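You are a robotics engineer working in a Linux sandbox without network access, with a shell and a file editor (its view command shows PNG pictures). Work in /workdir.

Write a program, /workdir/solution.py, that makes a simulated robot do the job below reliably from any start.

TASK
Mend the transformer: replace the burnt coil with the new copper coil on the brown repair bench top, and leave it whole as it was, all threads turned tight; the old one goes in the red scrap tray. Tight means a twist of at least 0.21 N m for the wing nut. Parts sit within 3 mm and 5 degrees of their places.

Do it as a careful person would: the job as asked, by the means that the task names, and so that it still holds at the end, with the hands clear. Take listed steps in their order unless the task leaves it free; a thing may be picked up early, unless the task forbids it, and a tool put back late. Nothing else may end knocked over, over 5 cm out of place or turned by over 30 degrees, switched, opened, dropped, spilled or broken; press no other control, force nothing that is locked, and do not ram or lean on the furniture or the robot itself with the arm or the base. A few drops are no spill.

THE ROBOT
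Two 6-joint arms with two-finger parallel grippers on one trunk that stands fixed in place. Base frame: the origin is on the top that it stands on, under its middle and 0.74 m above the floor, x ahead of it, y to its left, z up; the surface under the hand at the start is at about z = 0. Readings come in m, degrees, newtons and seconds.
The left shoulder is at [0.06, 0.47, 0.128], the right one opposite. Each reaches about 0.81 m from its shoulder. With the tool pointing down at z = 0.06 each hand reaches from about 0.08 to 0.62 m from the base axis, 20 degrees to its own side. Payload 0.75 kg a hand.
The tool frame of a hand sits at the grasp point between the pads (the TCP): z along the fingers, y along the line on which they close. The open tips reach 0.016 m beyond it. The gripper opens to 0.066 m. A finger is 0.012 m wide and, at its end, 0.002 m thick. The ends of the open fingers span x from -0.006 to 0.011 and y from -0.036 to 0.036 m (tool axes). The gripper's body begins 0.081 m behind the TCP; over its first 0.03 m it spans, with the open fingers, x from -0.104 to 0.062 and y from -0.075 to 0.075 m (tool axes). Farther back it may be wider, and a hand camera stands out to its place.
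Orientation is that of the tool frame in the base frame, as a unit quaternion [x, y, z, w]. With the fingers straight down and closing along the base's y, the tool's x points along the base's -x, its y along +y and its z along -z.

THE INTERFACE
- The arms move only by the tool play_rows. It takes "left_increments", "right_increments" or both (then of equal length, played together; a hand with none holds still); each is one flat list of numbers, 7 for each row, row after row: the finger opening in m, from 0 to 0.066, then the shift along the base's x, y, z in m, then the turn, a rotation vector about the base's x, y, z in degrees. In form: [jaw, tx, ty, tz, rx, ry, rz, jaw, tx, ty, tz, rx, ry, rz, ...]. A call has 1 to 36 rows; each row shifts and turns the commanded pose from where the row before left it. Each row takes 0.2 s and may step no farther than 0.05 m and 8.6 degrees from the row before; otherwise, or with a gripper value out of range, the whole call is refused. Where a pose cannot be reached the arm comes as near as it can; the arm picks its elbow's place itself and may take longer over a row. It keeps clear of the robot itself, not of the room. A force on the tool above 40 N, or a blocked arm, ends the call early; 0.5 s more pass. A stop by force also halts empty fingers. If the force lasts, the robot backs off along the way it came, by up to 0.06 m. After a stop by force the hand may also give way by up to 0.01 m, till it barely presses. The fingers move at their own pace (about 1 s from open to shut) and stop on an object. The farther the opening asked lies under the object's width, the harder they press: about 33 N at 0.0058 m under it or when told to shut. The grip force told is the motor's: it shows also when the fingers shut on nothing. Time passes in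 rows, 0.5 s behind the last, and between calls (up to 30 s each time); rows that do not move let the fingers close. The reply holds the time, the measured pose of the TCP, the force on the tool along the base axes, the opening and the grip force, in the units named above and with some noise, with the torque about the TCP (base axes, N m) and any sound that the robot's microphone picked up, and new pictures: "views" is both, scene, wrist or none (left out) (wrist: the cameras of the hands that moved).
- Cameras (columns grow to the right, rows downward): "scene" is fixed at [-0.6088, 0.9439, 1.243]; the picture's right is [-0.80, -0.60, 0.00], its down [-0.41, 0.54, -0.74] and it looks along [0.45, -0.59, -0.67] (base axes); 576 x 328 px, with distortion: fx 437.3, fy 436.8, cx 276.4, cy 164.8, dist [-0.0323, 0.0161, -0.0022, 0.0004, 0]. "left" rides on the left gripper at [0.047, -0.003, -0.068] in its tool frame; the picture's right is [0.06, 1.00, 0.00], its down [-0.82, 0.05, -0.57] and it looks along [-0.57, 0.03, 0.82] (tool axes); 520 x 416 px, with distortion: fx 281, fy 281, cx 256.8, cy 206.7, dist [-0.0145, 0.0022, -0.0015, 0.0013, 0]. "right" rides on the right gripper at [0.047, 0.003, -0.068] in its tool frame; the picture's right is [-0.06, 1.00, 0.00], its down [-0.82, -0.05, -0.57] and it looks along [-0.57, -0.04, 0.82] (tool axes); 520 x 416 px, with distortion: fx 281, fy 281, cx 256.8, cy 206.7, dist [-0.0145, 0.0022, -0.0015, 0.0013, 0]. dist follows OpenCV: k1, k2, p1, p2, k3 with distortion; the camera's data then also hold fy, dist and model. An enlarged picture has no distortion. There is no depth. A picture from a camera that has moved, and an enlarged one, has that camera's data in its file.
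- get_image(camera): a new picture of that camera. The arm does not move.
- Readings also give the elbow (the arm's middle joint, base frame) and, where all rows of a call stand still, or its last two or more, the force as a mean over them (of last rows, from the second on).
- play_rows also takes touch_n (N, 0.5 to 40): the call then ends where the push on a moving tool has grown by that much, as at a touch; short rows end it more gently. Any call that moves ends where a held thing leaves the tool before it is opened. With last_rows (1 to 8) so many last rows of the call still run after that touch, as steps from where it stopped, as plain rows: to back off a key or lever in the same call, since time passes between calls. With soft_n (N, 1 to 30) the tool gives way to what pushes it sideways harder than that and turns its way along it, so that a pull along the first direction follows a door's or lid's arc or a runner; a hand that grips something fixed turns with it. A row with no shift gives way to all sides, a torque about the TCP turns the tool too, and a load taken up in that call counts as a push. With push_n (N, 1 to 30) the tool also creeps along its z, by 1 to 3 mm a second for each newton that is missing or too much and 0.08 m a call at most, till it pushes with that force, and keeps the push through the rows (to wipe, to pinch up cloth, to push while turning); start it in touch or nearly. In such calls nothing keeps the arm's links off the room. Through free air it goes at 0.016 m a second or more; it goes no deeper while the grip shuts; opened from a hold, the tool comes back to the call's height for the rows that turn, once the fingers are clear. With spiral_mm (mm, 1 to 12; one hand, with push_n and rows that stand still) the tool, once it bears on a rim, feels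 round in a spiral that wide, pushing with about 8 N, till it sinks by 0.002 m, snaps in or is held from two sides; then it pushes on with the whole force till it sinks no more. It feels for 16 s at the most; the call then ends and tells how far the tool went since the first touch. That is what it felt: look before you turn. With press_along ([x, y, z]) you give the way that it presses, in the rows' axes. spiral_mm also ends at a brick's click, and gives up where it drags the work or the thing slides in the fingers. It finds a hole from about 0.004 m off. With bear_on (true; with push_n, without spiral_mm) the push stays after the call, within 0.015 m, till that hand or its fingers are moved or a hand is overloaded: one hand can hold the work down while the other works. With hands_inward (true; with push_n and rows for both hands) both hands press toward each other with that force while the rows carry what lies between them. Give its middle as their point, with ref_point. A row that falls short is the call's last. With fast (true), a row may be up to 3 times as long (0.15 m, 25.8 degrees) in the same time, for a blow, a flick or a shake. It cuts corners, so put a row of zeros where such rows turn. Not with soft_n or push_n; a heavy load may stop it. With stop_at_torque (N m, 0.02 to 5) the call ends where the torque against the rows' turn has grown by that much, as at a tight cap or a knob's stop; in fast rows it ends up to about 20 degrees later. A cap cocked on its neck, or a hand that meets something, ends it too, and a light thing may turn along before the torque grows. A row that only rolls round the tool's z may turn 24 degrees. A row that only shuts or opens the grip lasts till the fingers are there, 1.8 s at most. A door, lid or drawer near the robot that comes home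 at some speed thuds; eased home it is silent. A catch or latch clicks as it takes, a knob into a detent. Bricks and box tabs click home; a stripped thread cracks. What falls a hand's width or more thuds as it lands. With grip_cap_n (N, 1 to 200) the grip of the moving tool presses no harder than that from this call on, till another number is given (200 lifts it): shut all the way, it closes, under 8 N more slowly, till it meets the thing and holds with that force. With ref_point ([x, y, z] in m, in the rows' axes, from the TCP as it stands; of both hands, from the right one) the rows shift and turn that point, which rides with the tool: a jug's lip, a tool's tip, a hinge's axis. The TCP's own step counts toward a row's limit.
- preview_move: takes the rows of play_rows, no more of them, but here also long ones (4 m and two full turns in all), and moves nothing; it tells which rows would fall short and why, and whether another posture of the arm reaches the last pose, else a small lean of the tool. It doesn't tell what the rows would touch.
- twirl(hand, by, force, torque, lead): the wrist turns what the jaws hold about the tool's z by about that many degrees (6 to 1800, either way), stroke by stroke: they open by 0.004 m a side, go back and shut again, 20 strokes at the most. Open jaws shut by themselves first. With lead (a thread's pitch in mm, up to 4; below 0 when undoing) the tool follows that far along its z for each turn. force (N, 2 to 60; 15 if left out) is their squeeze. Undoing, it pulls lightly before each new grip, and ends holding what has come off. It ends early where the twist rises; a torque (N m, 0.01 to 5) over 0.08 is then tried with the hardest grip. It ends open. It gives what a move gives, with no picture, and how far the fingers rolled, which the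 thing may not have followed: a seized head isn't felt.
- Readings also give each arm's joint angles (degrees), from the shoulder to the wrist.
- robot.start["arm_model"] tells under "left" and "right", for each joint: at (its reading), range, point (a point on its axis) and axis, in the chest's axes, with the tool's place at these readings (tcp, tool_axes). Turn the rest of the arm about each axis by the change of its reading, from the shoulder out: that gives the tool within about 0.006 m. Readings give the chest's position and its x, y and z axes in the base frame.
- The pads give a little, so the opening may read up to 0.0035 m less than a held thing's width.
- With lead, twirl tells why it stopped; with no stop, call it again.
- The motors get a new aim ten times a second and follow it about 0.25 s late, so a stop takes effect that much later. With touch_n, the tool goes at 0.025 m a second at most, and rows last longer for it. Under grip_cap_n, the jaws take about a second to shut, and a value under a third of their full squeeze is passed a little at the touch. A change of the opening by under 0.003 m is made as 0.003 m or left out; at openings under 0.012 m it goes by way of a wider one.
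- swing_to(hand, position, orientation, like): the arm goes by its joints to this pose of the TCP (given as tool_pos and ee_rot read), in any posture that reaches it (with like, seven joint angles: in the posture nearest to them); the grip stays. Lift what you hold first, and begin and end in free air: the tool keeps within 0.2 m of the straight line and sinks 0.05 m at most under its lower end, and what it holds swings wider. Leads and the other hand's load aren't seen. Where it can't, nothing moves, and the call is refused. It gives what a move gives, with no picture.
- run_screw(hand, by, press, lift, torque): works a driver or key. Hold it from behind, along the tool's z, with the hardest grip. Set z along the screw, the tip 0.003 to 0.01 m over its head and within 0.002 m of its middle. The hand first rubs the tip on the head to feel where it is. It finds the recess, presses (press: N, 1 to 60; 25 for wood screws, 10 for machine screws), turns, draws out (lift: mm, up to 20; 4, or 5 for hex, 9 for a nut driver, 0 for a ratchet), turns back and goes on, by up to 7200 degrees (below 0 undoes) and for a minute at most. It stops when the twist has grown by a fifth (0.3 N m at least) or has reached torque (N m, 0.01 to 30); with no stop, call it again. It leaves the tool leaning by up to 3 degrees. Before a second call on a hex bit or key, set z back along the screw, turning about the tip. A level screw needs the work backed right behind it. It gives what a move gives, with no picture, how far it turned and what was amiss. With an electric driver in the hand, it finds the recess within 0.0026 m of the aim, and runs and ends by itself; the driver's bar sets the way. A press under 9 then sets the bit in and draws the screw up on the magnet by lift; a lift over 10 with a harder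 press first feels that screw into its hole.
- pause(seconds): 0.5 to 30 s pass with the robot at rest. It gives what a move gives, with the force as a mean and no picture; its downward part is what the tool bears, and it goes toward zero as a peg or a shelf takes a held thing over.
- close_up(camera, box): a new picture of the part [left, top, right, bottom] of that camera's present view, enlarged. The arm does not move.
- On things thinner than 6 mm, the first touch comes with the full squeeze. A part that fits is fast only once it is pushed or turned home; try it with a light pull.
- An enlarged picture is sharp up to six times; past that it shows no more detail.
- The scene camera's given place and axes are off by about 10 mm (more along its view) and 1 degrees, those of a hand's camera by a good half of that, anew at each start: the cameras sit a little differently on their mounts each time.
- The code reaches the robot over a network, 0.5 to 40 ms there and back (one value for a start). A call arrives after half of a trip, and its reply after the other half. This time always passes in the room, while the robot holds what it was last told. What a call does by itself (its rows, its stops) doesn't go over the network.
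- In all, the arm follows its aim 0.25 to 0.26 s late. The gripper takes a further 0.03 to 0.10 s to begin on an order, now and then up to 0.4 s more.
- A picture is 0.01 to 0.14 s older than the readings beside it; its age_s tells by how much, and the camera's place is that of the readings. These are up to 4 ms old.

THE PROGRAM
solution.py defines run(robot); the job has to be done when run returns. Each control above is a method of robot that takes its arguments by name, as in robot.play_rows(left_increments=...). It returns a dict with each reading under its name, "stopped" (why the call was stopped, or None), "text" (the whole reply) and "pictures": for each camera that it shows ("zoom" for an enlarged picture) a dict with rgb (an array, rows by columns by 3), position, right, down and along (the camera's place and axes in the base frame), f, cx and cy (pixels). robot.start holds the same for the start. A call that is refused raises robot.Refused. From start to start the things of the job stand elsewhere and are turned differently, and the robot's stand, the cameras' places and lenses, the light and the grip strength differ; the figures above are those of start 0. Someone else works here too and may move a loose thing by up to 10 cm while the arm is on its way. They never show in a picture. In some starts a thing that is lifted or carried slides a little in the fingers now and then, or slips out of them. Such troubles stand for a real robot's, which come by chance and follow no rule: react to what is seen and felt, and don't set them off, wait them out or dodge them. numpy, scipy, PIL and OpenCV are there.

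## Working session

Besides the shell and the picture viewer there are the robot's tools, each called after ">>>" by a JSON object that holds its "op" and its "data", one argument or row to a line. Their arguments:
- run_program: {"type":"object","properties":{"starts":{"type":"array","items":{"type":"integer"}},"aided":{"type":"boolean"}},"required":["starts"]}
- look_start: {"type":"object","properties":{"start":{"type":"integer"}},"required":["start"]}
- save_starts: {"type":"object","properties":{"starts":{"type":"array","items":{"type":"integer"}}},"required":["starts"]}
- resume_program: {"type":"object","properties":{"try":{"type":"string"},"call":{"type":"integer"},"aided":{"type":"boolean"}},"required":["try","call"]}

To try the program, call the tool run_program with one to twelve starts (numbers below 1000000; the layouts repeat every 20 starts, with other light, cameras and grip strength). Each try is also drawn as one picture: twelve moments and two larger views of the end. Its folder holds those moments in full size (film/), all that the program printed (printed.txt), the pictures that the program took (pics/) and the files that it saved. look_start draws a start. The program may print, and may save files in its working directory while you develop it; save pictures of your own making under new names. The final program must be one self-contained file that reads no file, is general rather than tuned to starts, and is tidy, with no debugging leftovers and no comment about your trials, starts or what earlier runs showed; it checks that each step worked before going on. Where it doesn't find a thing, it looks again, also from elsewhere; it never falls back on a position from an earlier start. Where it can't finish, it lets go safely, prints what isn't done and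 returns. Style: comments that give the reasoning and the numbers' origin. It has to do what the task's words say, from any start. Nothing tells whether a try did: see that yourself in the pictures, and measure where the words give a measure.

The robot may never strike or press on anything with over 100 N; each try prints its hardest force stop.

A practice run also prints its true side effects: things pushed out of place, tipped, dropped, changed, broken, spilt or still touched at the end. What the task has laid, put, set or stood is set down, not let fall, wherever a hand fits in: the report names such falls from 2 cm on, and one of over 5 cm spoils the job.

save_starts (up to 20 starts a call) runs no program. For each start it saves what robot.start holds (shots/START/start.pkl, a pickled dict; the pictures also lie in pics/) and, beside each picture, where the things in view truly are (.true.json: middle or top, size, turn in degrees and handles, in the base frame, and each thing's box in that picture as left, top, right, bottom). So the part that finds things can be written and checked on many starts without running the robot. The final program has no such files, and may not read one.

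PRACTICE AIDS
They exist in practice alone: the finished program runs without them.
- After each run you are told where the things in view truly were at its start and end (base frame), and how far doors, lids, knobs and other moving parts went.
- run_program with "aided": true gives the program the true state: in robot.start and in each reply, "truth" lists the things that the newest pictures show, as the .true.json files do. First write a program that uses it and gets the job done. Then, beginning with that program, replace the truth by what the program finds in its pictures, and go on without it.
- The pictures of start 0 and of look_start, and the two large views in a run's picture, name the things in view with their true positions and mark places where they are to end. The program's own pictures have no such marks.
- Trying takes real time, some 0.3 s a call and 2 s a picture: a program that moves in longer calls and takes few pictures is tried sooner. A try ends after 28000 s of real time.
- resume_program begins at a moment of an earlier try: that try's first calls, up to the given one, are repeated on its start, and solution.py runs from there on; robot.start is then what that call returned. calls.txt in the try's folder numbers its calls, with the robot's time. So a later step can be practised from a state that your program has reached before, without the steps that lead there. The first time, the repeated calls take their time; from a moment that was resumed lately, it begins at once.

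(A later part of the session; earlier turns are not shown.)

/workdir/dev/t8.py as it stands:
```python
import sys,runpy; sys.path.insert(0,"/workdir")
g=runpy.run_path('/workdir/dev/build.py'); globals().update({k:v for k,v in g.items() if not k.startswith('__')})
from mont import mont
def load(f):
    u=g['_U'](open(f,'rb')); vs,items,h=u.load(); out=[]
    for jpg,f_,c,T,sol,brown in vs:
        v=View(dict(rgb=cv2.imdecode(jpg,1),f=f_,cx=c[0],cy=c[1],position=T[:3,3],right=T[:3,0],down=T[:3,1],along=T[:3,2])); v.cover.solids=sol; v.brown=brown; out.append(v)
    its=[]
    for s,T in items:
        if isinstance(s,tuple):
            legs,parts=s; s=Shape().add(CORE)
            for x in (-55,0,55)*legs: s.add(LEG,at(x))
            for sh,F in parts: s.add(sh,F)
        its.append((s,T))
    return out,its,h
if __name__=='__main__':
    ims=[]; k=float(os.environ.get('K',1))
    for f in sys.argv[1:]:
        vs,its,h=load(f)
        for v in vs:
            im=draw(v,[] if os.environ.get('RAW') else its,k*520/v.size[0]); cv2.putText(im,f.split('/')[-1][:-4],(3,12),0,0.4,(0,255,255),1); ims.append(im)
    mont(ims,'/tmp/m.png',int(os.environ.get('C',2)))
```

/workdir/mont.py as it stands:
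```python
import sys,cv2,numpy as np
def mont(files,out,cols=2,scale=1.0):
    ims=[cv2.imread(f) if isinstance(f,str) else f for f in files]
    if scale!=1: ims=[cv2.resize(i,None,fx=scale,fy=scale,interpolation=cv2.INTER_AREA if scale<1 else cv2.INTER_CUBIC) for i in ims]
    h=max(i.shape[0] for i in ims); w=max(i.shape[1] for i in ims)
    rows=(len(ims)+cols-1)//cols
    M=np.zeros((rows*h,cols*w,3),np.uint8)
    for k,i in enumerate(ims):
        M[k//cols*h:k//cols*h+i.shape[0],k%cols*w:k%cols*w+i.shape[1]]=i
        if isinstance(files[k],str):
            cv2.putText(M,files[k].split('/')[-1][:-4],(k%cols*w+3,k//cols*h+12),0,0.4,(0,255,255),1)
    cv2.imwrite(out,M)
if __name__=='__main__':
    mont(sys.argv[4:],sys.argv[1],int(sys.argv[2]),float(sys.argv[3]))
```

>>> {"op": "run_program", "data": {
  "starts": [3,6,7,11,13,14,17]
}}

```text
start 3: the program ran to its end; ended at 1156 s after 782 calls; force stops 0; side effects: none; picture: runs/036_start3/film.png
truly, at the start (base frame, m): copper coil middle [0.155, 0.015, 0.056], turned -90.0 degrees; copper coil middle [0.052, -0.159, 0.03], turned -130.0 degrees; copper coil middle [0.155, -0.095, 0.056], turned -90.0 degrees; laminated bar middle [0.155, -0.04, 0.088], turned -90.0 degrees; clamp channel middle [0.155, -0.04, 0.093], turned -90.0 degrees; wing nut middle [0.155, 0.046, 0.107], turned -90.0 degrees; wing nut middle [0.155, -0.126, 0.107], turned -90.0 degrees; burnt coil middle [0.155, -0.04, 0.056], turned -90.0 degrees; red scrap tray top [0.185, 0.235, 0.004], turned -90.0 degrees; leaflet middle [0.406, -0.135, 0.133], turned -106.0 degrees; red scrap tray middle [0.185, 0.235, 0.015], turned -90.0 degrees; transformer core middle [0.155, -0.04, 0.057], turned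 -90.0 degrees
truly, at the end (base frame, m): copper coil middle [0.155, 0.015, 0.056], turned -90.0 degrees; copper coil middle [0.155, -0.04, 0.056], turned -90.0 degrees; copper coil middle [0.155, -0.095, 0.056], turned -90.0 degrees; laminated bar middle [0.155, -0.041, 0.088], turned -90.0 degrees; clamp channel middle [0.154, -0.04, 0.093], turned -90.0 degrees; wing nut middle [0.155, 0.046, 0.107], turned -150.0 degrees; wing nut middle [0.155, -0.126, 0.107], turned 35.0 degrees; burnt coil middle [0.185, 0.233, 0.034], turned -63.0 degrees; red scrap tray top [0.185, 0.235, 0.004], turned -90.0 degrees; red scrap tray middle [0.185, 0.235, 0.015], turned -90.0 degrees; transformer core middle [0.155, -0.04, 0.057], turned -90.0 degrees; leaflet middle [0.406, -0.135, 0.133], turned -106.0 degrees
done 16

start 6: the program ran to its end; ended at 1268 s after 877 calls; force stops 0; side effects: none; picture: runs/036_start6/film.png
truly, at the start (base frame, m): copper coil middle [0.155, 0.065, 0.056], turned -90.0 degrees; copper coil middle [0.107, -0.167, 0.03], turned 116.0 degrees; copper coil middle [0.155, -0.045, 0.056], turned -90.0 degrees; clamp channel middle [0.155, 0.01, 0.093], turned -90.0 degrees; wing nut middle [0.155, 0.096, 0.107], turned -90.0 degrees; wing nut middle [0.155, -0.076, 0.107], turned -90.0 degrees; burnt coil middle [0.155, 0.01, 0.056], turned -90.0 degrees; red scrap tray top [0.185, 0.285, 0.004], turned -90.0 degrees; red scrap tray middle [0.185, 0.285, 0.015], turned -90.0 degrees; transformer core middle [0.155, 0.01, 0.057], turned -90.0 degrees; leaflet middle [0.366, -0.168, 0.133], turned -102.0 degrees
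truly, at the end (base frame, m): copper coil middle [0.155, 0.065, 0.056], turned -90.0 degrees; copper coil middle [0.155, 0.01, 0.056], turned 90.0 degrees; copper coil middle [0.155, -0.045, 0.056], turned -90.0 degrees; clamp channel middle [0.155, 0.011, 0.093], turned -90.0 degrees; wing nut middle [0.155, 0.096, 0.107], turned -155.0 degrees; wing nut middle [0.155, -0.076, 0.107], turned -131.0 degrees; burnt coil middle [0.182, 0.288, 0.034], turned -55.0 degrees; red scrap tray middle [0.185, 0.285, 0.015], turned -90.0 degrees; leaflet middle [0.366, -0.168, 0.133], turned -102.0 degrees; yellow wound tooth middle [-0.115, -0.25, 0.034], turned -84.0 degrees; transformer core middle [0.155, 0.01, 0.057], turned -90.0 degrees
done 16

start 7: the program ran to its end; ended at 1172 s after 791 calls; force stops 0; side effects: none; picture: runs/036_start7/film.png
truly, at the start (base frame, m): copper coil middle [0.205, 0.015, 0.056], turned -90.0 degrees; copper coil middle [0.097, -0.31, 0.03], turned 82.0 degrees; copper coil middle [0.205, -0.095, 0.056], turned -90.0 degrees; laminated bar middle [0.205, -0.04, 0.088], turned -90.0 degrees; clamp channel middle [0.205, -0.04, 0.093], turned -90.0 degrees; wing nut middle [0.205, 0.046, 0.107], turned -90.0 degrees; wing nut middle [0.205, -0.126, 0.107], turned -90.0 degrees; burnt coil middle [0.205, -0.04, 0.056], turned -90.0 degrees; red scrap tray top [0.235, 0.235, 0.004], turned -90.0 degrees; leaflet middle [0.436, -0.092, 0.133], turned -101.0 degrees; transformer core middle [0.205, -0.04, 0.057], turned -90.0 degrees; red scrap tray middle [0.235, 0.235, 0.015], turned -90.0 degrees
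truly, at the end (base frame, m): copper coil middle [0.205, 0.015, 0.056], turned -90.0 degrees; copper coil middle [0.205, -0.04, 0.056], turned 90.0 degrees; copper coil middle [0.205, -0.095, 0.056], turned -90.0 degrees; laminated bar middle [0.205, -0.039, 0.088], turned -90.0 degrees; clamp channel middle [0.206, -0.04, 0.093], turned -90.0 degrees; wing nut middle [0.205, 0.046, 0.107], turned -143.0 degrees; wing nut middle [0.205, -0.126, 0.107], turned 51.0 degrees; burnt coil middle [0.239, 0.233, 0.034], turned -54.0 degrees; red scrap tray top [0.235, 0.235, 0.004], turned -90.0 degrees; red scrap tray middle [0.235, 0.235, 0.015], turned -90.0 degrees; yellow wound tooth middle [-0.065, -0.3, 0.034], turned -84.0 degrees; transformer core middle [0.205, -0.04, 0.057], turned -90.0 degrees; leaflet middle [0.436, -0.092, 0.133], turned -101.0 degrees
solution.py:454: RuntimeWarning: overflow encountered in multiply
  return np.array([np.uint8(np.minimum(4 * cv2.distanceTransform(other, cv2.DIST_L2, 3) + 0.5, 255)) for other in others])
done 16

start 11: the program ran to its end; ended at 1180 s after 800 calls; force stops 0; side effects: none; picture: runs/036_start11/film.png
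truly, at the start (base frame, m): copper coil middle [0.155, 0.015, 0.056], turned -90.0 degrees; copper coil middle [-0.037, -0.133, 0.03], turned 14.0 degrees; copper coil middle [0.155, -0.095, 0.056], turned -90.0 degrees; laminated bar middle [0.155, -0.04, 0.088], turned -90.0 degrees; clamp channel middle [0.155, -0.04, 0.093], turned -90.0 degrees; wing nut middle [0.155, 0.046, 0.107], turned -90.0 degrees; wing nut middle [0.155, -0.126, 0.107], turned -90.0 degrees; burnt coil middle [0.155, -0.04, 0.056], turned -90.0 degrees; red scrap tray top [0.185, 0.235, 0.004], turned -90.0 degrees; leaflet middle [0.353, -0.127, 0.133], turned -100.0 degrees; red scrap tray middle [0.185, 0.235, 0.015], turned -90.0 degrees; transformer core middle [0.155, -0.04, 0.057], turned -90.0 degrees
truly, at the end (base frame, m): copper coil middle [0.155, 0.015, 0.056], turned -90.0 degrees; copper coil middle [0.155, -0.04, 0.056], turned -90.0 degrees; copper coil middle [0.155, -0.095, 0.056], turned -90.0 degrees; clamp channel middle [0.155, -0.041, 0.093], turned -90.0 degrees; wing nut middle [0.155, 0.046, 0.107], turned 166.0 degrees; wing nut middle [0.155, -0.126, 0.107], turned -143.0 degrees; burnt coil middle [0.181, 0.237, 0.034], turned -59.0 degrees; red scrap tray top [0.185, 0.235, 0.004], turned -90.0 degrees; red scrap tray middle [0.185, 0.235, 0.015], turned -90.0 degrees; leaflet middle [0.353, -0.127, 0.133], turned -100.0 degrees; transformer core middle [0.155, -0.04, 0.057], turned -90.0 degrees; yellow wound tooth middle [-0.115, -0.3, 0.034], turned -84.0 degrees
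done 16

start 13: the program ran to its end; ended at 1187 s after 787 calls; force stops 0; side effects: none; picture: runs/036_start13/film.png
truly, at the start (base frame, m): copper coil middle [0.155, 0.015, 0.056], turned -90.0 degrees; copper coil middle [0.08, -0.201, 0.03], turned -7.0 degrees; copper coil middle [0.155, -0.095, 0.056], turned -90.0 degrees; clamp channel middle [0.155, -0.04, 0.093], turned -90.0 degrees; wing nut middle [0.155, 0.046, 0.107], turned -90.0 degrees; wing nut middle [0.155, -0.126, 0.107], turned -90.0 degrees; burnt coil middle [0.155, -0.04, 0.056], turned -90.0 degrees; red scrap tray top [0.185, 0.235, 0.004], turned -90.0 degrees; leaflet middle [0.398, -0.097, 0.133], turned -96.0 degrees; transformer core middle [0.155, -0.04, 0.057], turned -90.0 degrees; red scrap tray middle [0.185, 0.235, 0.015], turned -90.0 degrees
truly, at the end (base frame, m): copper coil middle [0.155, 0.015, 0.056], turned -90.0 degrees; copper coil middle [0.155, -0.04, 0.056], turned -90.0 degrees; copper coil middle [0.155, -0.095, 0.056], turned -90.0 degrees; clamp channel middle [0.154, -0.041, 0.093], turned -90.0 degrees; wing nut middle [0.155, 0.046, 0.107], turned -159.0 degrees; wing nut middle [0.155, -0.126, 0.107], turned 58.0 degrees; burnt coil middle [0.184, 0.234, 0.034], turned -61.0 degrees; red scrap tray top [0.185, 0.235, 0.004], turned -90.0 degrees; red scrap tray middle [0.185, 0.235, 0.015], turned -90.0 degrees; transformer core middle [0.155, -0.04, 0.057], turned -90.0 degrees; yellow wound tooth middle [-0.115, -0.3, 0.034], turned -84.0 degrees; leaflet middle [0.398, -0.097, 0.133], turned -96.0 degrees
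done 16

start 14: the program ran to its end; ended at 1245 s after 830 calls; force stops 0; side effects: none; picture: runs/036_start14/film.png
truly, at the start (base frame, m): copper coil middle [0.255, 0.015, 0.056], turned -90.0 degrees; copper coil middle [0.195, -0.374, 0.03], turned -38.0 degrees; copper coil middle [0.255, -0.095, 0.056], turned -90.0 degrees; clamp channel middle [0.255, -0.04, 0.093], turned -90.0 degrees; wing nut middle [0.255, 0.046, 0.107], turned -90.0 degrees; wing nut middle [0.255, -0.126, 0.107], turned -90.0 degrees; burnt coil middle [0.255, -0.04, 0.056], turned -90.0 degrees; red scrap tray top [0.285, 0.235, 0.004], turned -90.0 degrees; leaflet middle [0.454, -0.175, 0.133], turned -90.0 degrees; transformer core middle [0.255, -0.04, 0.057], turned -90.0 degrees; red scrap tray middle [0.285, 0.235, 0.015], turned -90.0 degrees; yellow wound tooth middle [-0.015, -0.3, 0.034], turned -84.0 degrees
truly, at the end (base frame, m): copper coil middle [0.255, 0.015, 0.056], turned -90.0 degrees; copper coil middle [0.255, -0.04, 0.056], turned 90.0 degrees; copper coil middle [0.255, -0.095, 0.056], turned -90.0 degrees; clamp channel middle [0.255, -0.041, 0.093], turned -90.0 degrees; wing nut middle [0.255, 0.046, 0.107], turned -175.0 degrees; wing nut middle [0.255, -0.126, 0.107], turned 43.0 degrees; burnt coil middle [0.288, 0.232, 0.034], turned -46.0 degrees; red scrap tray top [0.285, 0.235, 0.004], turned -90.0 degrees; yellow wound tooth middle [-0.015, -0.3, 0.034], turned -84.0 degrees; red scrap tray middle [0.285, 0.235, 0.015], turned -90.0 degrees; transformer core middle [0.255, -0.04, 0.057], turned -90.0 degrees; leaflet middle [0.454, -0.175, 0.133], turned -90.0 degrees
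done 16

start 17: the program ran to its end; ended at 1155 s after 795 calls; force stops 0; side effects: none; picture: runs/036_start17/film.png
truly, at the start (base frame, m): copper coil middle [0.205, 0.015, 0.056], turned -90.0 degrees; copper coil middle [0.189, -0.233, 0.03], turned -156.0 degrees; copper coil middle [0.205, -0.095, 0.056], turned -90.0 degrees; laminated bar middle [0.205, -0.04, 0.088], turned -90.0 degrees; clamp channel middle [0.205, -0.04, 0.093], turned -90.0 degrees; wing nut middle [0.205, 0.046, 0.107], turned -90.0 degrees; wing nut middle [0.205, -0.126, 0.107], turned -90.0 degrees; burnt coil middle [0.205, -0.04, 0.056], turned -90.0 degrees; red scrap tray top [0.235, 0.235, 0.004], turned -90.0 degrees; leaflet middle [0.466, 0.028, 0.133], turned -99.0 degrees; transformer core middle [0.205, -0.04, 0.057], turned -90.0 degrees; red scrap tray middle [0.235, 0.235, 0.015], turned -90.0 degrees
truly, at the end (base frame, m): copper coil middle [0.205, 0.015, 0.056], turned -90.0 degrees; copper coil middle [0.205, -0.04, 0.056], turned -90.0 degrees; copper coil middle [0.205, -0.095, 0.056], turned -90.0 degrees; clamp channel middle [0.205, -0.041, 0.093], turned -90.0 degrees; wing nut middle [0.205, 0.046, 0.107], turned -146.0 degrees; wing nut middle [0.205, -0.126, 0.107], turned 41.0 degrees; burnt coil middle [0.236, 0.235, 0.034], turned -52.0 degrees; red scrap tray top [0.235, 0.235, 0.004], turned -90.0 degrees; red scrap tray middle [0.235, 0.235, 0.015], turned -90.0 degrees; yellow wound tooth middle [-0.065, -0.3, 0.034], turned -84.0 degrees; transformer core middle [0.205, -0.04, 0.057], turned -90.0 degrees; leaflet middle [0.466, 0.028, 0.133], turned -99.0 degrees
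done 16
```

```bash
cd /workdir; for d in runs/036_*; do echo == $d; grep -E "MISHAP|LOCATED|STOPPED|GRIP|strangers" $d/notes.txt | cut -c1-200; grep wrench $d/notes.txt | tail -3 | awk '{print $4, $(NF-3), $(NF-2), $(NF-1)}' | tr '\n' ';'; echo; grep entered $d/notes.txt | wc -l; done; cat runs/036_start3/printed.txt | head; ls runs/036_start3 | grep -v pkl
```

```text
== runs/036_start11
-36 0.42 0.48 0.47];-113 0.41 0.47 0.51];-31 0.38 0.42 0.44];
5
== runs/036_start13
[570 894] MISHAP Missing install ['left wing nut']
[579 910] LOCATED left wing nut False [ 62.05 124.99  -4.51   1.27   0.64 -89.96] was [ 44.9  175.31  -0.63   0.77   0.43 -93.21]
-124 0.46 0.47 0.49];-115 0.39 0.5 0.49];-40 0.39 0.45 0.57];
5
== runs/036_start14
[413 662] GRIP 0.0445 0.2
[413 662] MISHAP Slipped install ['']
[420 676] LOCATED new coil False [255.53 -40.42  71.35   9.17  -7.58 -90.1 ] was [254.86 -39.76  83.52  -1.03   0.49 -90.31]
-143 0.47 0.44 0.51];-117 0.46 0.47 0.49];-39 0.4 0.44 0.45];
5
== runs/036_start17
[414 647] GRIP 0.0197 0.2
[414 647] MISHAP Slipped install ['']
[421 661] LOCATED laminated bar False [ -28.57 -183.6    -5.      3.02    2.63  -72.76] was [ -26.75 -184.78   15.88    1.14    1.36  -73.12]
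-143 0.43 0.47 0.52];-105 0.46 0.47 0.49];-38 0.4 0.41 0.46];
5
== runs/036_start3
-131 0.46 0.47 0.49];-116 0.49 0.5 ];-31 0.36 0.41 0.45];
5
== runs/036_start6
[351 565] GRIP 0.0446 0.1
[351 565] MISHAP Slipped scrap ['']
[358 580] LOCATED burnt coil True [153.6   14.65  25.66   2.17   2.76 -90.06] was [153.92  11.17  52.81   0.08  -0.71 -90.27]
-127 0.46 0.5 ];-107 0.46 0.5 ];-39 0.4 0.44 0.44];
12
== runs/036_start7
-129 0.45 0.44 0.54];-114 0.47 0.5 ];-29 0.07 0.39 0.46];
5
done 16
calls.txt
film
film.png
notes.txt
pics
printed.txt
solution.py
```

View /workdir/runs/036_start14/film.png

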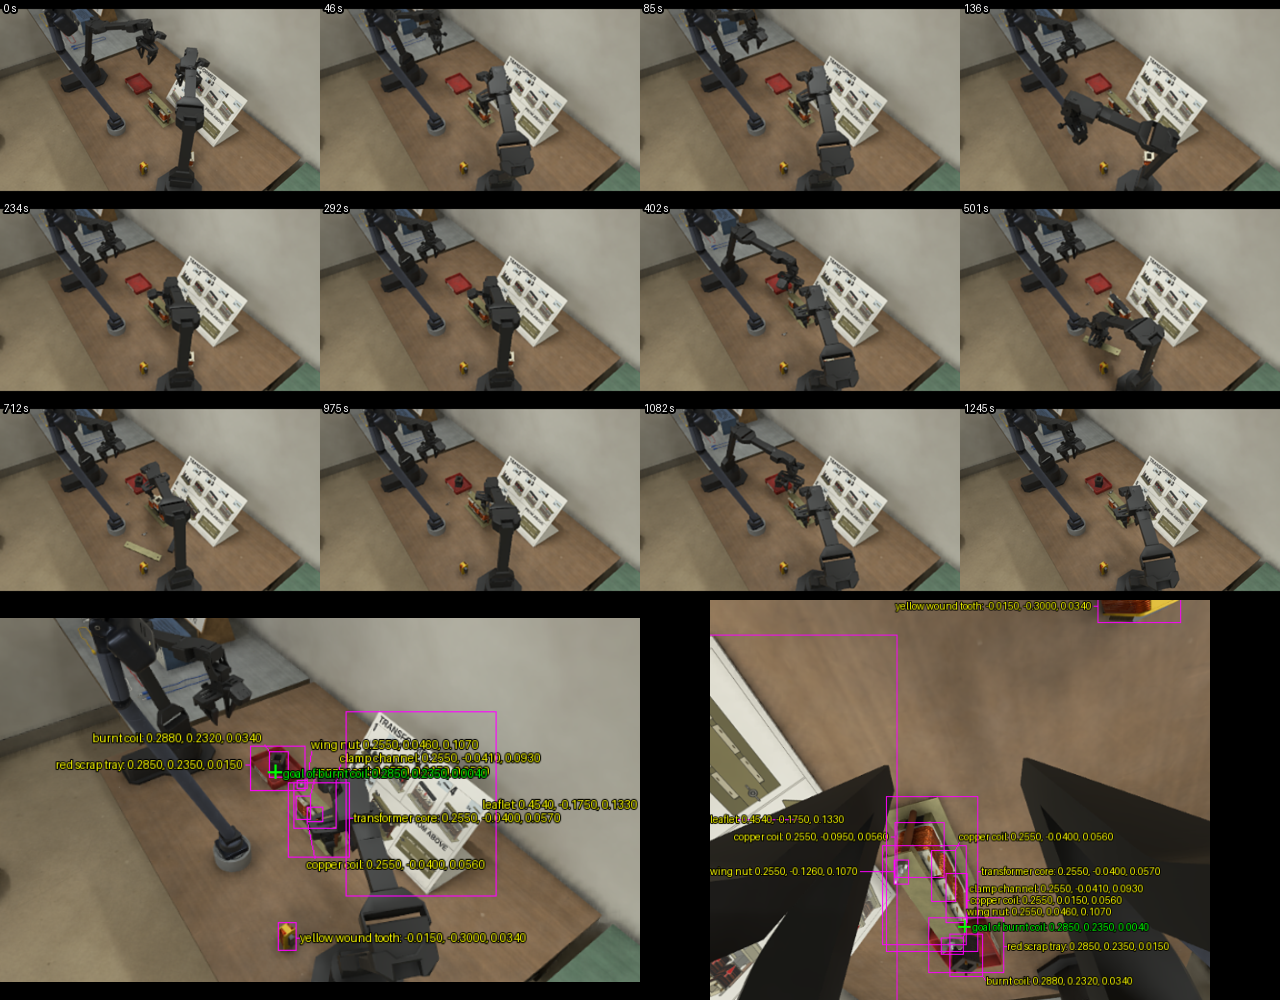

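```bash
cd /workdir; grep -n -E "entered|checkpoint|rests" runs/036_start6/notes.txt | cut -c1-160; sed -n '/checkpoint 06/,/checkpoint 07/p' runs/036_start14/notes.txt | cut -c1-200
```

```text
7:[8 18] == checkpoint 00 call 8
45:[68 156] == checkpoint 01 call 68
132:[184 328] == checkpoint 02 call 184
215:[283 464] == checkpoint 03 call 283
235:[311 504] == checkpoint 04 call 311
255:[339 544] == checkpoint 05 call 339
292:[385 639] == checkpoint 06 call 385
306:[405 664] entered [0. 0.] 8.112131842745839 2.9540251397420643 0.0 [ -2.1 -13.4  -8.7]
313:[428 692] entered [0. 0.] 11.79850594173168 7.569896614946711 0.0 [ 0.1  3.9 -2.4]
316:[430 697] rests [ 0.38  0.36  0.35 -0.29 -0.06  0.27]
319:[435 700] == checkpoint 07 call 435
337:[467 745] entered [0. 0.] 9.303928449107685 4.545283559681735 0.04666868706378723 [ 1.3 -4.2 -4.3]
341:[470 751] rests [ 0.27 -1.45 -0.59  0.04 -0.21 -0.14]
344:[475 754] == checkpoint 08 call 475
360:[510 799] entered [0. 0.] 5.5081574576179015 1.8174952702293499 0.06334573571039301 [ 1.  -5.1  5.9]
364:[521 810] entered [0. 0.] 4.802406322291036 1.607951329681358 0.07440488226251706 [-1.8  8.5 -3.9]
368:[528 816] entered [1. 0.] 5.189355097304476 1.2727708491043106 0.1336634437657768 [ 0.4 -4.3  2.5]
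372:[539 827] entered [-1.  0.] 4.300764613268837 1.4181796098461976 0.1031473574568767 [-2.2  8.6 -3.5]
376:[545 832] entered [0. 1.] 4.795532558828475 1.5556464689511755 0.02554788141402751 [ 0.2 -0.3  0. ]
380:[556 843] entered [ 0. -1.] 5.002390093317849 1.1640078717539522 0.028866837002403615 [ 0.6 -2.8  3.3]
386:[573 861] entered [2. 0.] 12.298931854061474 8.191169321333108 0.4032275814580021 [-2.1  7.4 -6.7]
390:[576 866] rests [ 0.01 -0.14 -1.15  0.34 -0.09 -0.27]
393:[581 870] == checkpoint 09 call 581
408:[607 910] entered [0. 0.] 11.595500360539468 7.160912538462447 0.0 [0.9 4.6 1.2]
409:[608 911] rests [-0.81  0.04  5.85 -1.47 -0.27  0.19]
475:[676 1003] == checkpoint 10 call 676
490:[703 1045] entered [0. 0.] 11.99736006118296 9.146259711891396 0.0 [ 0.4  0.7 -6.1]
491:[704 1046] rests [0.2  0.79 5.85 1.76 0.59 0.3 ]
552:[773 1138] == checkpoint 11 call 773
562:[810 1177] == checkpoint 12 call 810
574:[852 1234] == checkpoint 13 call 852
586:[876 1263] == checkpoint 14 call 876
588:[877 1268] == checkpoint 15 call 877
[370 605] == checkpoint 06 call 370
[370 605] plan new coil 1.4 right twist -72 lean 0 [216.7, 1.4]
[370 605]  fly left top 0.240 cost 0.0
[371 609]  fly right top 0.241 cost 0.0
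[374 617]    see new coil 0.85 n1280 (1) [ 1.65  4.85 -0.05 -0.43  0.06  0.31]
[377 619]    see new coil 0.77 n1469 (1) [-0.15  0.42 -0.17  0.08 -0.    0.03]
[395 634] gripped new coil -1 0.0515 32.3 [-0.79 -0.4  10.38  0.48 -0.34  0.2 ]
[396 636] lifted None [ 2.63  1.51 42.61  0.79 -1.35  0.11] F [-1.   1.9  2.1]
[398 636]    load 0.74 n1479 [ 0.13 -0.17  0.16 -0.13  0.28 -0.14] in hand [-0.58 -0.   10.22  0.28 -0.11  0.14]
[398 636]  fly right top 0.202 cost 0.2
[402 646]    load 0.69 n1479 [-0.    0.07 -0.08 -0.21 -0.35 -0.15] in hand [-0.7  -0.07 10.3   0.34 -0.32  0.17]
[402 646]    core 0.74 n450 [ 0.17 -0.62 -0.03  0.32 -0.03  0.04]
[413 662] GRIP 0.0445 0.2
[413 662] MISHAP Slipped install ['']
[414 662]  fly right top 0.180 cost 0.0
[416 664]  fly right top 0.180 cost 0.0
[418 669]  fly right top 0.180 cost 0.0
[420 676]    spot new coil 0.79 n478 [255.53 -40.42  71.35  -7.57  -9.15  89.32] [0.78 0.88]
[420 676]    spot new coil 0.66 n324 [259.43 -32.9   88.91 123.43 126.65   1.07] [0.7  0.82]
[420 676] LOCATED new coil False [255.53 -40.42  71.35   9.17  -7.58 -90.1 ] was [254.86 -39.76  83.52  -1.03   0.49 -90.31]
[420 676] plan new coil 0.0 right twist 23 lean 0 [1.7, 0.0]
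[420 676]  fly right top 0.179 cost 0.0
[423 712]    see new coil 0.80 n1291 (1) [ 0.4   1.1  -0.2   0.4   0.25  0.39]
[427 715]    see new coil 0.75 n1470 (1) [ 0.05  0.06 -0.12 -0.01 -0.01 -0.02]
[432 723] gripped new coil 3 0.0515 33.1 [-0.37 -0.31  0.97  0.    0.01  0.17]
[433 725] lifted None [ 0.41 -0.08 31.06  0.14 -0.2   0.05] F [-1.  -6.7 -5.9]
[435 725]    load 0.72 n1586 [ 0.06  0.33 -0.12 -0.35  0.03 -0.28] in hand [-0.69  0.04  1.16 -0.03 -0.43  0.21]
[435 725]  fly right top 0.193 cost 0.0
[438 728]    load 0.69 n1586 [ 0.02  0.03 -0.05 -0.11  0.1  -0.21] in hand [-0.75  0.04  1.21 -0.1  -0.54  0.21]
[438 728]    core 0.76 n389 [ 0.12  0.11  0.41  0.16 -0.09  0.01]
[442 732]    load 0.69 n1587 [ 0.02  0.01  0.01  0.    0.11 -0.19] in hand [-0.75  0.05  1.2  -0.11 -0.54  0.19]
[442 732]    core 0.77 n367 [-0.11 -0.4  -0.07  0.04  0.    0.02]
[442 732] align 2 [-0.13 -0.19 -0.51  0.55 -0.45  0.04]
[443 734] entered [0. 0.] 13.701167056535262 9.445100539691289 0.0 [ 1.2  2.7 -4.5]
[444 737] down None [-0.56  0.16  2.39  0.09 -0.03  0.  ] [-2.3 -3.  -4.8]
[445 739]    dip from 27.3 went 2.0 [-3.6 -6.5 -1.9]
[445 739] rests [-0.64  0.28  0.42 -0.07  0.15  0.15]
[450 743]    core 0.69 n822 [-0.26  0.64  0.1  -0.26  0.    0.  ]
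[450 743]    see new coil 0.74 n1224 (1) [-0.24 -0.17  0.05 -0.14 -0.18  0.1 ] off seat [ 0.17 -0.24  0.05  0.18 -0.14  0.1 ]
[450 743] == checkpoint 07 call 450
```

```bash
cd /workdir; sed -n '344,393p' runs/036_start6/notes.txt | cut -c1-200; sed -n '292,312p' runs/036_start6/notes.txt | cut -c1-200
```

```text
[475 754] == checkpoint 08 call 475
[475 754] plan clamp channel 1.8 left twist -0 lean 0 [1.8, 64.4]
[475 754]  fly left top 0.165 cost 0.0
[478 762]    see clamp channel 0.90 n508 (1) [-0.02 -0.37 -0.5  -0.04  0.02  0.01]
[482 765]    see clamp channel 0.87 n526 (1) [-0.42 -0.13  0.14 -0.02 -0.01 -0.06]
[485 770] gripped clamp channel 1 0.0347 24.0 [-0.12 -0.71  0.61 -0.15 -0.09 -0.06]
[486 772] lifted None [-0.26 -1.05 31.67 -0.32  0.08  0.12] F [-2.5 -4.6 -0.3]
[488 772]    load 0.75 n555 [-0.11  0.03 -0.01 -0.27  0.3   0.12] in hand [ 0.75  0.08  0.62  0.17  0.26 -0.12]
[488 772]  fly left top 0.155 cost 0.0
[491 778]    load 0.75 n551 [ 0.09 -0.57  0.29  0.37  0.22  0.06] in hand [ 0.11 -0.13  0.33  0.22 -0.11 -0.06]
[491 778]    core 0.78 n116 [-0.16 -0.11  0.51  0.13 -0.24  0.11]
[494 780]    load 0.74 n551 [ 0.09  0.04  0.02 -0.    0.22  0.05] in hand [ 0.15 -0.14  0.31  0.22 -0.11 -0.05]
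[494 780]    core 0.76 n98 [-0.26 -0.18  0.12  0.05 -0.02  0.06]
[507 796]    load 0.72 n552 [ 0.01  0.23 -0.46 -0.36  0.21  0.14] in hand [ 0.47 -0.05  0.77  0.2   0.25 -0.14]
[507 796] align 9 [-0.12 -0.22 -0.09  0.92  0.07 -0.11]
[510 799]    load 0.74 n550 [-0.01  0.03 -0.05  0.29  0.17  0.16] in hand [ 0.43 -0.03  0.81  0.17 -0.04 -0.16]
[510 799] entered [0. 0.] 5.5081574576179015 1.8174952702293499 0.06334573571039301 [ 1.  -5.1  5.9]
[518 808]    load 0.73 n550 [-0.01 -0.06  0.01  0.06  0.18  0.15] in hand [ 0.36 -0.03  0.8   0.18 -0.1  -0.15]
[518 808] align 5 [-0.1   0.16  0.47  0.59  0.1  -0.03]
[521 810]    load 0.74 n551 [-0.01  0.04  0.03  0.04  0.17  0.15] in hand [ 0.4  -0.03  0.77  0.17 -0.14 -0.15]
[521 810] entered [0. 0.] 4.802406322291036 1.607951329681358 0.07440488226251706 [-1.8  8.5 -3.9]
[525 814]    load 0.73 n550 [-0.   -0.01 -0.   -0.    0.18  0.15] in hand [ 0.39 -0.03  0.77  0.18 -0.14 -0.15]
[525 814] align 1 [-0.32 -0.05 -0.2   0.57  0.18  0.02]
[528 816]    load 0.75 n553 [-0.01  0.01  0.03 -0.1   0.15  0.16] in hand [ 0.42 -0.02  0.74  0.15 -0.04 -0.16]
[528 816] entered [1. 0.] 5.189355097304476 1.2727708491043106 0.1336634437657768 [ 0.4 -4.3  2.5]
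[536 825]    load 0.74 n552 [ 0.   -0.01  0.02  0.04  0.18  0.15] in hand [ 0.4  -0.04  0.72  0.18 -0.07 -0.15]
[536 825] align 5 [-0.32 -0.02  0.74 -0.12  0.08 -0.01]
[539 827]    load 0.75 n557 [-0.01  0.04  0.02 -0.6   0.13  0.16] in hand [ 0.56 -0.02  0.7   0.13  0.53 -0.16]
[539 827] entered [-1.  0.] 4.300764613268837 1.4181796098461976 0.1031473574568767 [-2.2  8.6 -3.5]
[542 829]    load 0.73 n554 [-0.01  0.01 -0.02 -0.03  0.13  0.16] in hand [ 0.58 -0.01  0.72  0.13  0.55 -0.16]
[542 829] align 0 [ 0.35 -0.02  0.35  0.62  0.26  0.04]
[545 832]    load 0.75 n554 [-0.01  0.05  0.   -0.06  0.1   0.16] in hand [ 0.64 -0.01  0.72  0.1   0.61 -0.16]
[545 832] entered [0. 1.] 4.795532558828475 1.5556464689511755 0.02554788141402751 [ 0.2 -0.3  0. ]
[553 841]    load 0.73 n552 [-0.01 -0.04  0.05  0.04  0.12  0.16] in hand [ 0.6  -0.01  0.67  0.12  0.58 -0.16]
[553 841] align 5 [ 0.06 -0.31  0.01  0.49 -0.04  0.05]
[556 843]    load 0.76 n556 [ 0.03 -0.15  0.25 -0.02  0.08  0.13] in hand [ 0.45 -0.05  0.42  0.08  0.59 -0.13]
[556 843] entered [ 0. -1.] 5.002390093317849 1.1640078717539522 0.028866837002403615 [ 0.6 -2.8  3.3]
[564 852]    load 0.73 n554 [-0.05  1.81  0.05 -0.56  0.14  0.06] in hand [ 2.38  0.03  0.35  0.14  1.15 -0.06]
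[564 852] align 5 [-0.04 -1.57  0.15  0.88 -0.17  0.12]
[570 858]    load 0.74 n553 [-0.07  0.06 -0.02 -0.03  0.12  0.07] in hand [ 2.44  0.04  0.37  0.12  1.18 -0.07]
[570 858] align 4 [ 0.01 -0.21  0.29  0.95 -0.18  0.02]
[573 861]    load 0.76 n553 [ 0.01 -0.17  0.29  0.23  0.13  0.  ] in hand [ 2.23 -0.04  0.07  0.14  0.95  0.  ]
[573 861] entered [2. 0.] 12.298931854061474 8.191169321333108 0.4032275814580021 [-2.1  7.4 -6.7]
[574 863] down None [-0.04 -0.02  2.61 -0.15 -0.2  -0.28] [ 1.5 -7.9 -1.1]
[575 865]    dip from 89.3 went 3.7 [ 1.1 -5.1  0.2]
[576 866]    dip from 85.6 went 0.1 [-0.2  4.4  0.6]
[576 866] rests [ 0.01 -0.14 -1.15  0.34 -0.09 -0.27]
[581 870]    core 0.80 n381 [ 0.02  0.33  0.39  0.08 -0.04 -0.01]
[581 870]    see clamp channel 0.74 n504 (1) [-0.32 -0.43 -0.96  0.07  0.01 -0.23] off seat [ 0.43 -0.32 -0.96 -0.01  0.07 -0.23]
[581 870] == checkpoint 09 call 581
[385 639] == checkpoint 06 call 385
[385 639] plan new coil 0.1 right twist 35 lean 0 [16.9, 0.1]
[385 639]  fly right top 0.241 cost 0.0
[388 644]    see new coil 0.85 n1160 (1) [ 3.01 -0.64  0.31 -0.06 -0.08 -2.66]
[391 646]    see new coil 0.80 n1355 (1) [-0.09  0.24 -0.15 -0.   -0.02 -0.1 ]
[395 652] gripped new coil 2 0.0515 29.5 [ 0.23  0.53  0.45  0.06 -0.36  0.06]
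[396 654] lifted None [ 0.55  1.87 30.71  0.1  -0.27  0.01] F [ 0.6  3.9 -2.6]
[398 654]    load 0.75 n1514 [-0.04  0.13 -0.29 -0.27  0.16 -0.38] in hand [ 0.2   0.07  0.74 -0.26 -0.08  0.38]
[398 654]  fly right top 0.193 cost 0.0
[401 659]    load 0.72 n1407 [ 0.08 -0.01 -8.1   0.02 -0.04 -0.24] in hand [ 0.47 -0.03  8.84  0.05 -0.06  0.24]
[401 659]    core 0.77 n401 [ 0.1  -1.03  0.23  0.45 -0.   -0.12]
[404 662]    load 0.72 n1405 [-0.02  0.04 -0.06 -0.06 -0.11 -0.21] in hand [ 0.42 -0.04  8.89  0.11 -0.12  0.21]
[404 662]    core 0.76 n501 [ 0.09  0.13 -0.15  0.15  0.   -0.01]
[404 662] align 0 [-0.14  0.15 -1.46  0.14  0.18 -0.16]
[405 664] entered [0. 0.] 8.112131842745839 2.9540251397420643 0.0 [ -2.1 -13.4  -8.7]
[424 687]    load 0.72 n1404 [ 0.   -0.01 -0.01  0.15  0.05 -0.18] in hand [ 0.46  0.02  8.9  -0.05  0.03  0.18]
[424 687]    core 0.76 n509 [-0.16 -0.2  -0.11  0.05 -0.03 -0.02]
[424 687] align -1 [ 0.13 -1.48 -0.04  0.53  0.52 -0.03]
[427 689]    load 0.72 n1405 [-0.01 -0.    0.    0.08 -0.07 -0.22] in hand [ 0.48 -0.02  8.9   0.06  0.1   0.22]
[427 689]    core 0.76 n526 [ 0.15 -0.22  0.17  0.07 -0.    0.  ]
[427 689] align 1 [ 0.34  0.01 -0.45  0.79  0.59  0.02]
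```

```bash
cd /workdir; python3 - <<'EOF'
import pickle,numpy as np
np.set_printoptions(precision=4,suppress=True,linewidth=200)
L=pickle.load(open('runs/036_start14/log.pkl','rb'))
for k in list(range(377,397,2))+list(range(402,415)):
    n,kw,r=L[k]
    if n=='play_rows': print(k,r['clock'],r['right_tool_pos'],r['right_wrist_force'],r['right_grip_width'],r['right_gripper_force'],r['stopped'],np.array(r['right_joint angles']),r.get('sound'))
EOF
```

```text
379 621.1 [0.199, -0.3731, 0.0687] [-0.5, 1.7, 5.3] 0.0659 0.1 None [ 35.7 -29.9   0.  149.8  -0.8  58.1  72.6] None
381 622.5 [0.1989, -0.3732, 0.0684] [-2.0, 1.9, 4.6] 0.0659 0.1 None [ 35.7 -29.9   0.  149.8  -0.8  58.1  72.6] None
383 624.0 [0.1986, -0.3736, 0.0682] [-1.6, 0.4, 3.3] 0.0659 0.0 None [ 35.7 -29.8   0.  149.9  -0.8  58.1  72.6] None
385 625.4 [0.1985, -0.3737, 0.068] [-2.0, 1.1, 4.3] 0.0659 0.1 None [ 35.7 -29.8   0.  149.9  -0.8  58.   72.6] None
387 626.9 [0.1984, -0.3738, 0.0678] [-1.0, -0.2, 3.1] 0.0659 0.0 None [ 35.6 -29.8   0.  149.9  -0.8  58.   72.6] None
389 628.3 [0.1983, -0.3739, 0.0676] [-0.6, -0.3, 3.7] 0.0659 0.0 None [ 35.6 -29.8   0.  149.9  -0.8  58.   72.6] None
391 629.8 [0.1982, -0.374, 0.0675] [-2.2, -0.4, 3.5] 0.0659 0.0 None [ 35.6 -29.8   0.  150.   -0.8  58.   72.6] None
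393 631.2 [0.1982, -0.374, 0.0674] [-1.4, -0.3, 2.2] 0.0659 0.1 None [ 35.6 -29.8   0.  150.   -0.8  58.   72.6] None
395 633.6 [0.1981, -0.3741, 0.0673] [-3.2, 1.4, -0.3] 0.0515 32.3 None [ 35.6 -29.7   0.  150.   -0.7  58.   72.1] None
403 648.5 [0.2556, -0.0299, 0.1589] [-4.7, -10.7, -7.7] 0.0515 32.8 None [ 65.9  24.3   0.   69.3   0.4  85.2 -25.6] None
404 650.2 [0.2553, -0.0308, 0.1433] [2.3, 6.1, 2.6] 0.0445 0.0 stopped in row 4 (right hand): the held thing left the tool; the commanded pose is now the measured one [ 65.6  27.3   0.   67.4   1.   87.9 -26.3] None
406 652.2 [0.2585, -0.0283, 0.1564] [-3.5, -9.2, -2.4] 0.0445 0.0 None [ 65.7  25.6   0.   67.6   0.4  86.4 -26.1] None
407 653.6 [0.2572, -0.0297, 0.1474] [-2.9, -7.0, -4.9] 0.0445 0.1 None [ 65.7  26.    0.   68.7   0.5  85.8 -26. ] None
408 654.9 [0.2559, -0.0304, 0.1504] [-1.8, -8.8, -3.6] 0.0445 0.1 None [ 65.7  25.4   0.   69.1   0.6  85.6 -25.9] None
409 656.2 [0.2569, -0.0291, 0.1537] [2.7, 2.4, 2.4] 0.0445 0.1 None [ 65.8  25.    0.   69.1   0.4  85.1 -25.7] None
410 657.5 [0.2545, -0.0318, 0.1486] [-2.9, -6.7, -4.4] 0.0445 0.1 None [ 65.8  25.    0.   70.1   0.7  85.  -26.2] None
411 658.9 [0.2569, -0.0299, 0.1526] [2.9, 6.2, 1.8] 0.0445 0.1 None [ 65.8  24.6   0.   70.    0.2  84.3 -25.7] None
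412 660.2 [0.2554, -0.0312, 0.1498] [2.3, 2.2, 1.1] 0.0445 0.0 None [ 65.8  24.5   0.   70.5   0.5  84.2 -26.1] None
413 661.5 [0.2552, -0.0311, 0.1517] [-2.1, -5.2, -3.2] 0.0445 0.2 None [ 65.8  24.3   0.   70.5   0.5  84.1 -25.6] None
```

```bash
cd /workdir; C=2 K=1.2 python3 dev/t8.py runs/036_start6/v0494_load.pkl runs/036_start6/v0507_load.pkl runs/036_start6/v0570_load.pkl; python3 - <<'EOF'
import pickle,numpy as np
L=pickle.load(open('runs/036_start14/log.pkl','rb'))
print(L[378][2]['text'][:900]); print(L[385][2]['text'][:500]); print(L[0][2]['arm_model']['right'])
EOF
```

```text
clock: 620.4
left_tool_pos: [0.1453, 0.2774, 0.2399]
left_ee_rot: [0.619, 0.785, 0.01, 0.02]
left_wrist_force: [1.0, -0.8, 1.8]
left_torque: [0.13, 0.11, -0.01]
left_grip_width: 0.0655
left_gripper_force: 0.0
left_joint angles: [68.1, -29.1, 0.0, 115.2, -2.1, 92.5, -8.6]
left_elbow: [0.025, 0.5569, 0.419]
right_tool_pos: [0.1992, -0.373, 0.0689]
right_ee_rot: [0.314, 0.949, 0.01, 0.015]
right_wrist_force: [-0.7, 1.8, 5.0]
right_torque: [-0.2, 0.19, 0.03]
right_grip_width: 0.0659
right_gripper_force: 0.0
right_joint angles: [35.7, -29.9, 0.0, 149.7, -0.8, 58.1, 72.6]
right_elbow: [-0.019, -0.527, 0.418]
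right hand out of reach, approached as far as the arm can: row 2 (row 2: the arm would meet the robot's body; short by 0.011 m and 0.0 degrees)
right joints allow a turn about the tool's z of: [100.0, -240.0]
chest position: [-0.0001, 0.0, 0.128]
chest axes: [[1.0, 0.0, 0.0], [0.0, 1.0, 0.
clock: 625.4
left_tool_pos: [0.1453, 0.2773, 0.2399]
left_ee_rot: [0.619, 0.785, 0.01, 0.02]
left_wrist_force: [0.0, -1.3, 0.4]
left_torque: [0.1, 0.07, -0.02]
left_grip_width: 0.0655
left_gripper_force: 0.0
left_joint angles: [68.1, -29.1, 0.0, 115.2, -2.1, 92.5, -8.6]
left_elbow: [0.025, 0.5569, 0.419]
right_tool_pos: [0.1985, -0.3737, 0.068]
right_ee_rot: [0.314, 0.949, 0.01, 0.015]
right_wrist_force: [-2.0, 1.1, 4.3]
right_torque: [-0.15, 0.09, 0.0]
right_grip_width: 0.0659
right_gripper_for
{'at': [50.54, 11.0, 0.0, 67.96, 0.08, 101.84, 50.43], 'range': [[-175.0, 175.0], [-104.0, 70.0], [0.0, 0.0], [2.0, 178.0], [-175.0, 175.0], [-105.0, 126.0], [-175.0, 175.0]], 'point': [[0.06, -0.47, -0.048], [0.06, -0.47, 0.0], [0.06, -0.47, 0.0], [0.1335, -0.3807, 0.2832], [0.2583, -0.2291, 0.3215], [0.3207, -0.1534, 0.3406], [0.3196, -0.1544, 0.2359]], 'axis': [[0.0, 0.0, 1.0], [-0.7721, 0.6356, 0.0], [0.0, 0.0, 0.0], [-0.7721, 0.6356, 0.0], [0.6238, 0.7578, 0.1915], [-0.7722, 0.6354, 0.0014], [-0.0099, -0.0098, -0.9999]], 'slides': [False, False, False, False, False, False, False], 'tcp': [0.3188, -0.1553, 0.1409], 'tool_axes': [[-1.0, -0.0013, 0.0091], [-0.0014, 1.0, -0.0098], [-0.0091, -0.0098, -0.9999]]}
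```

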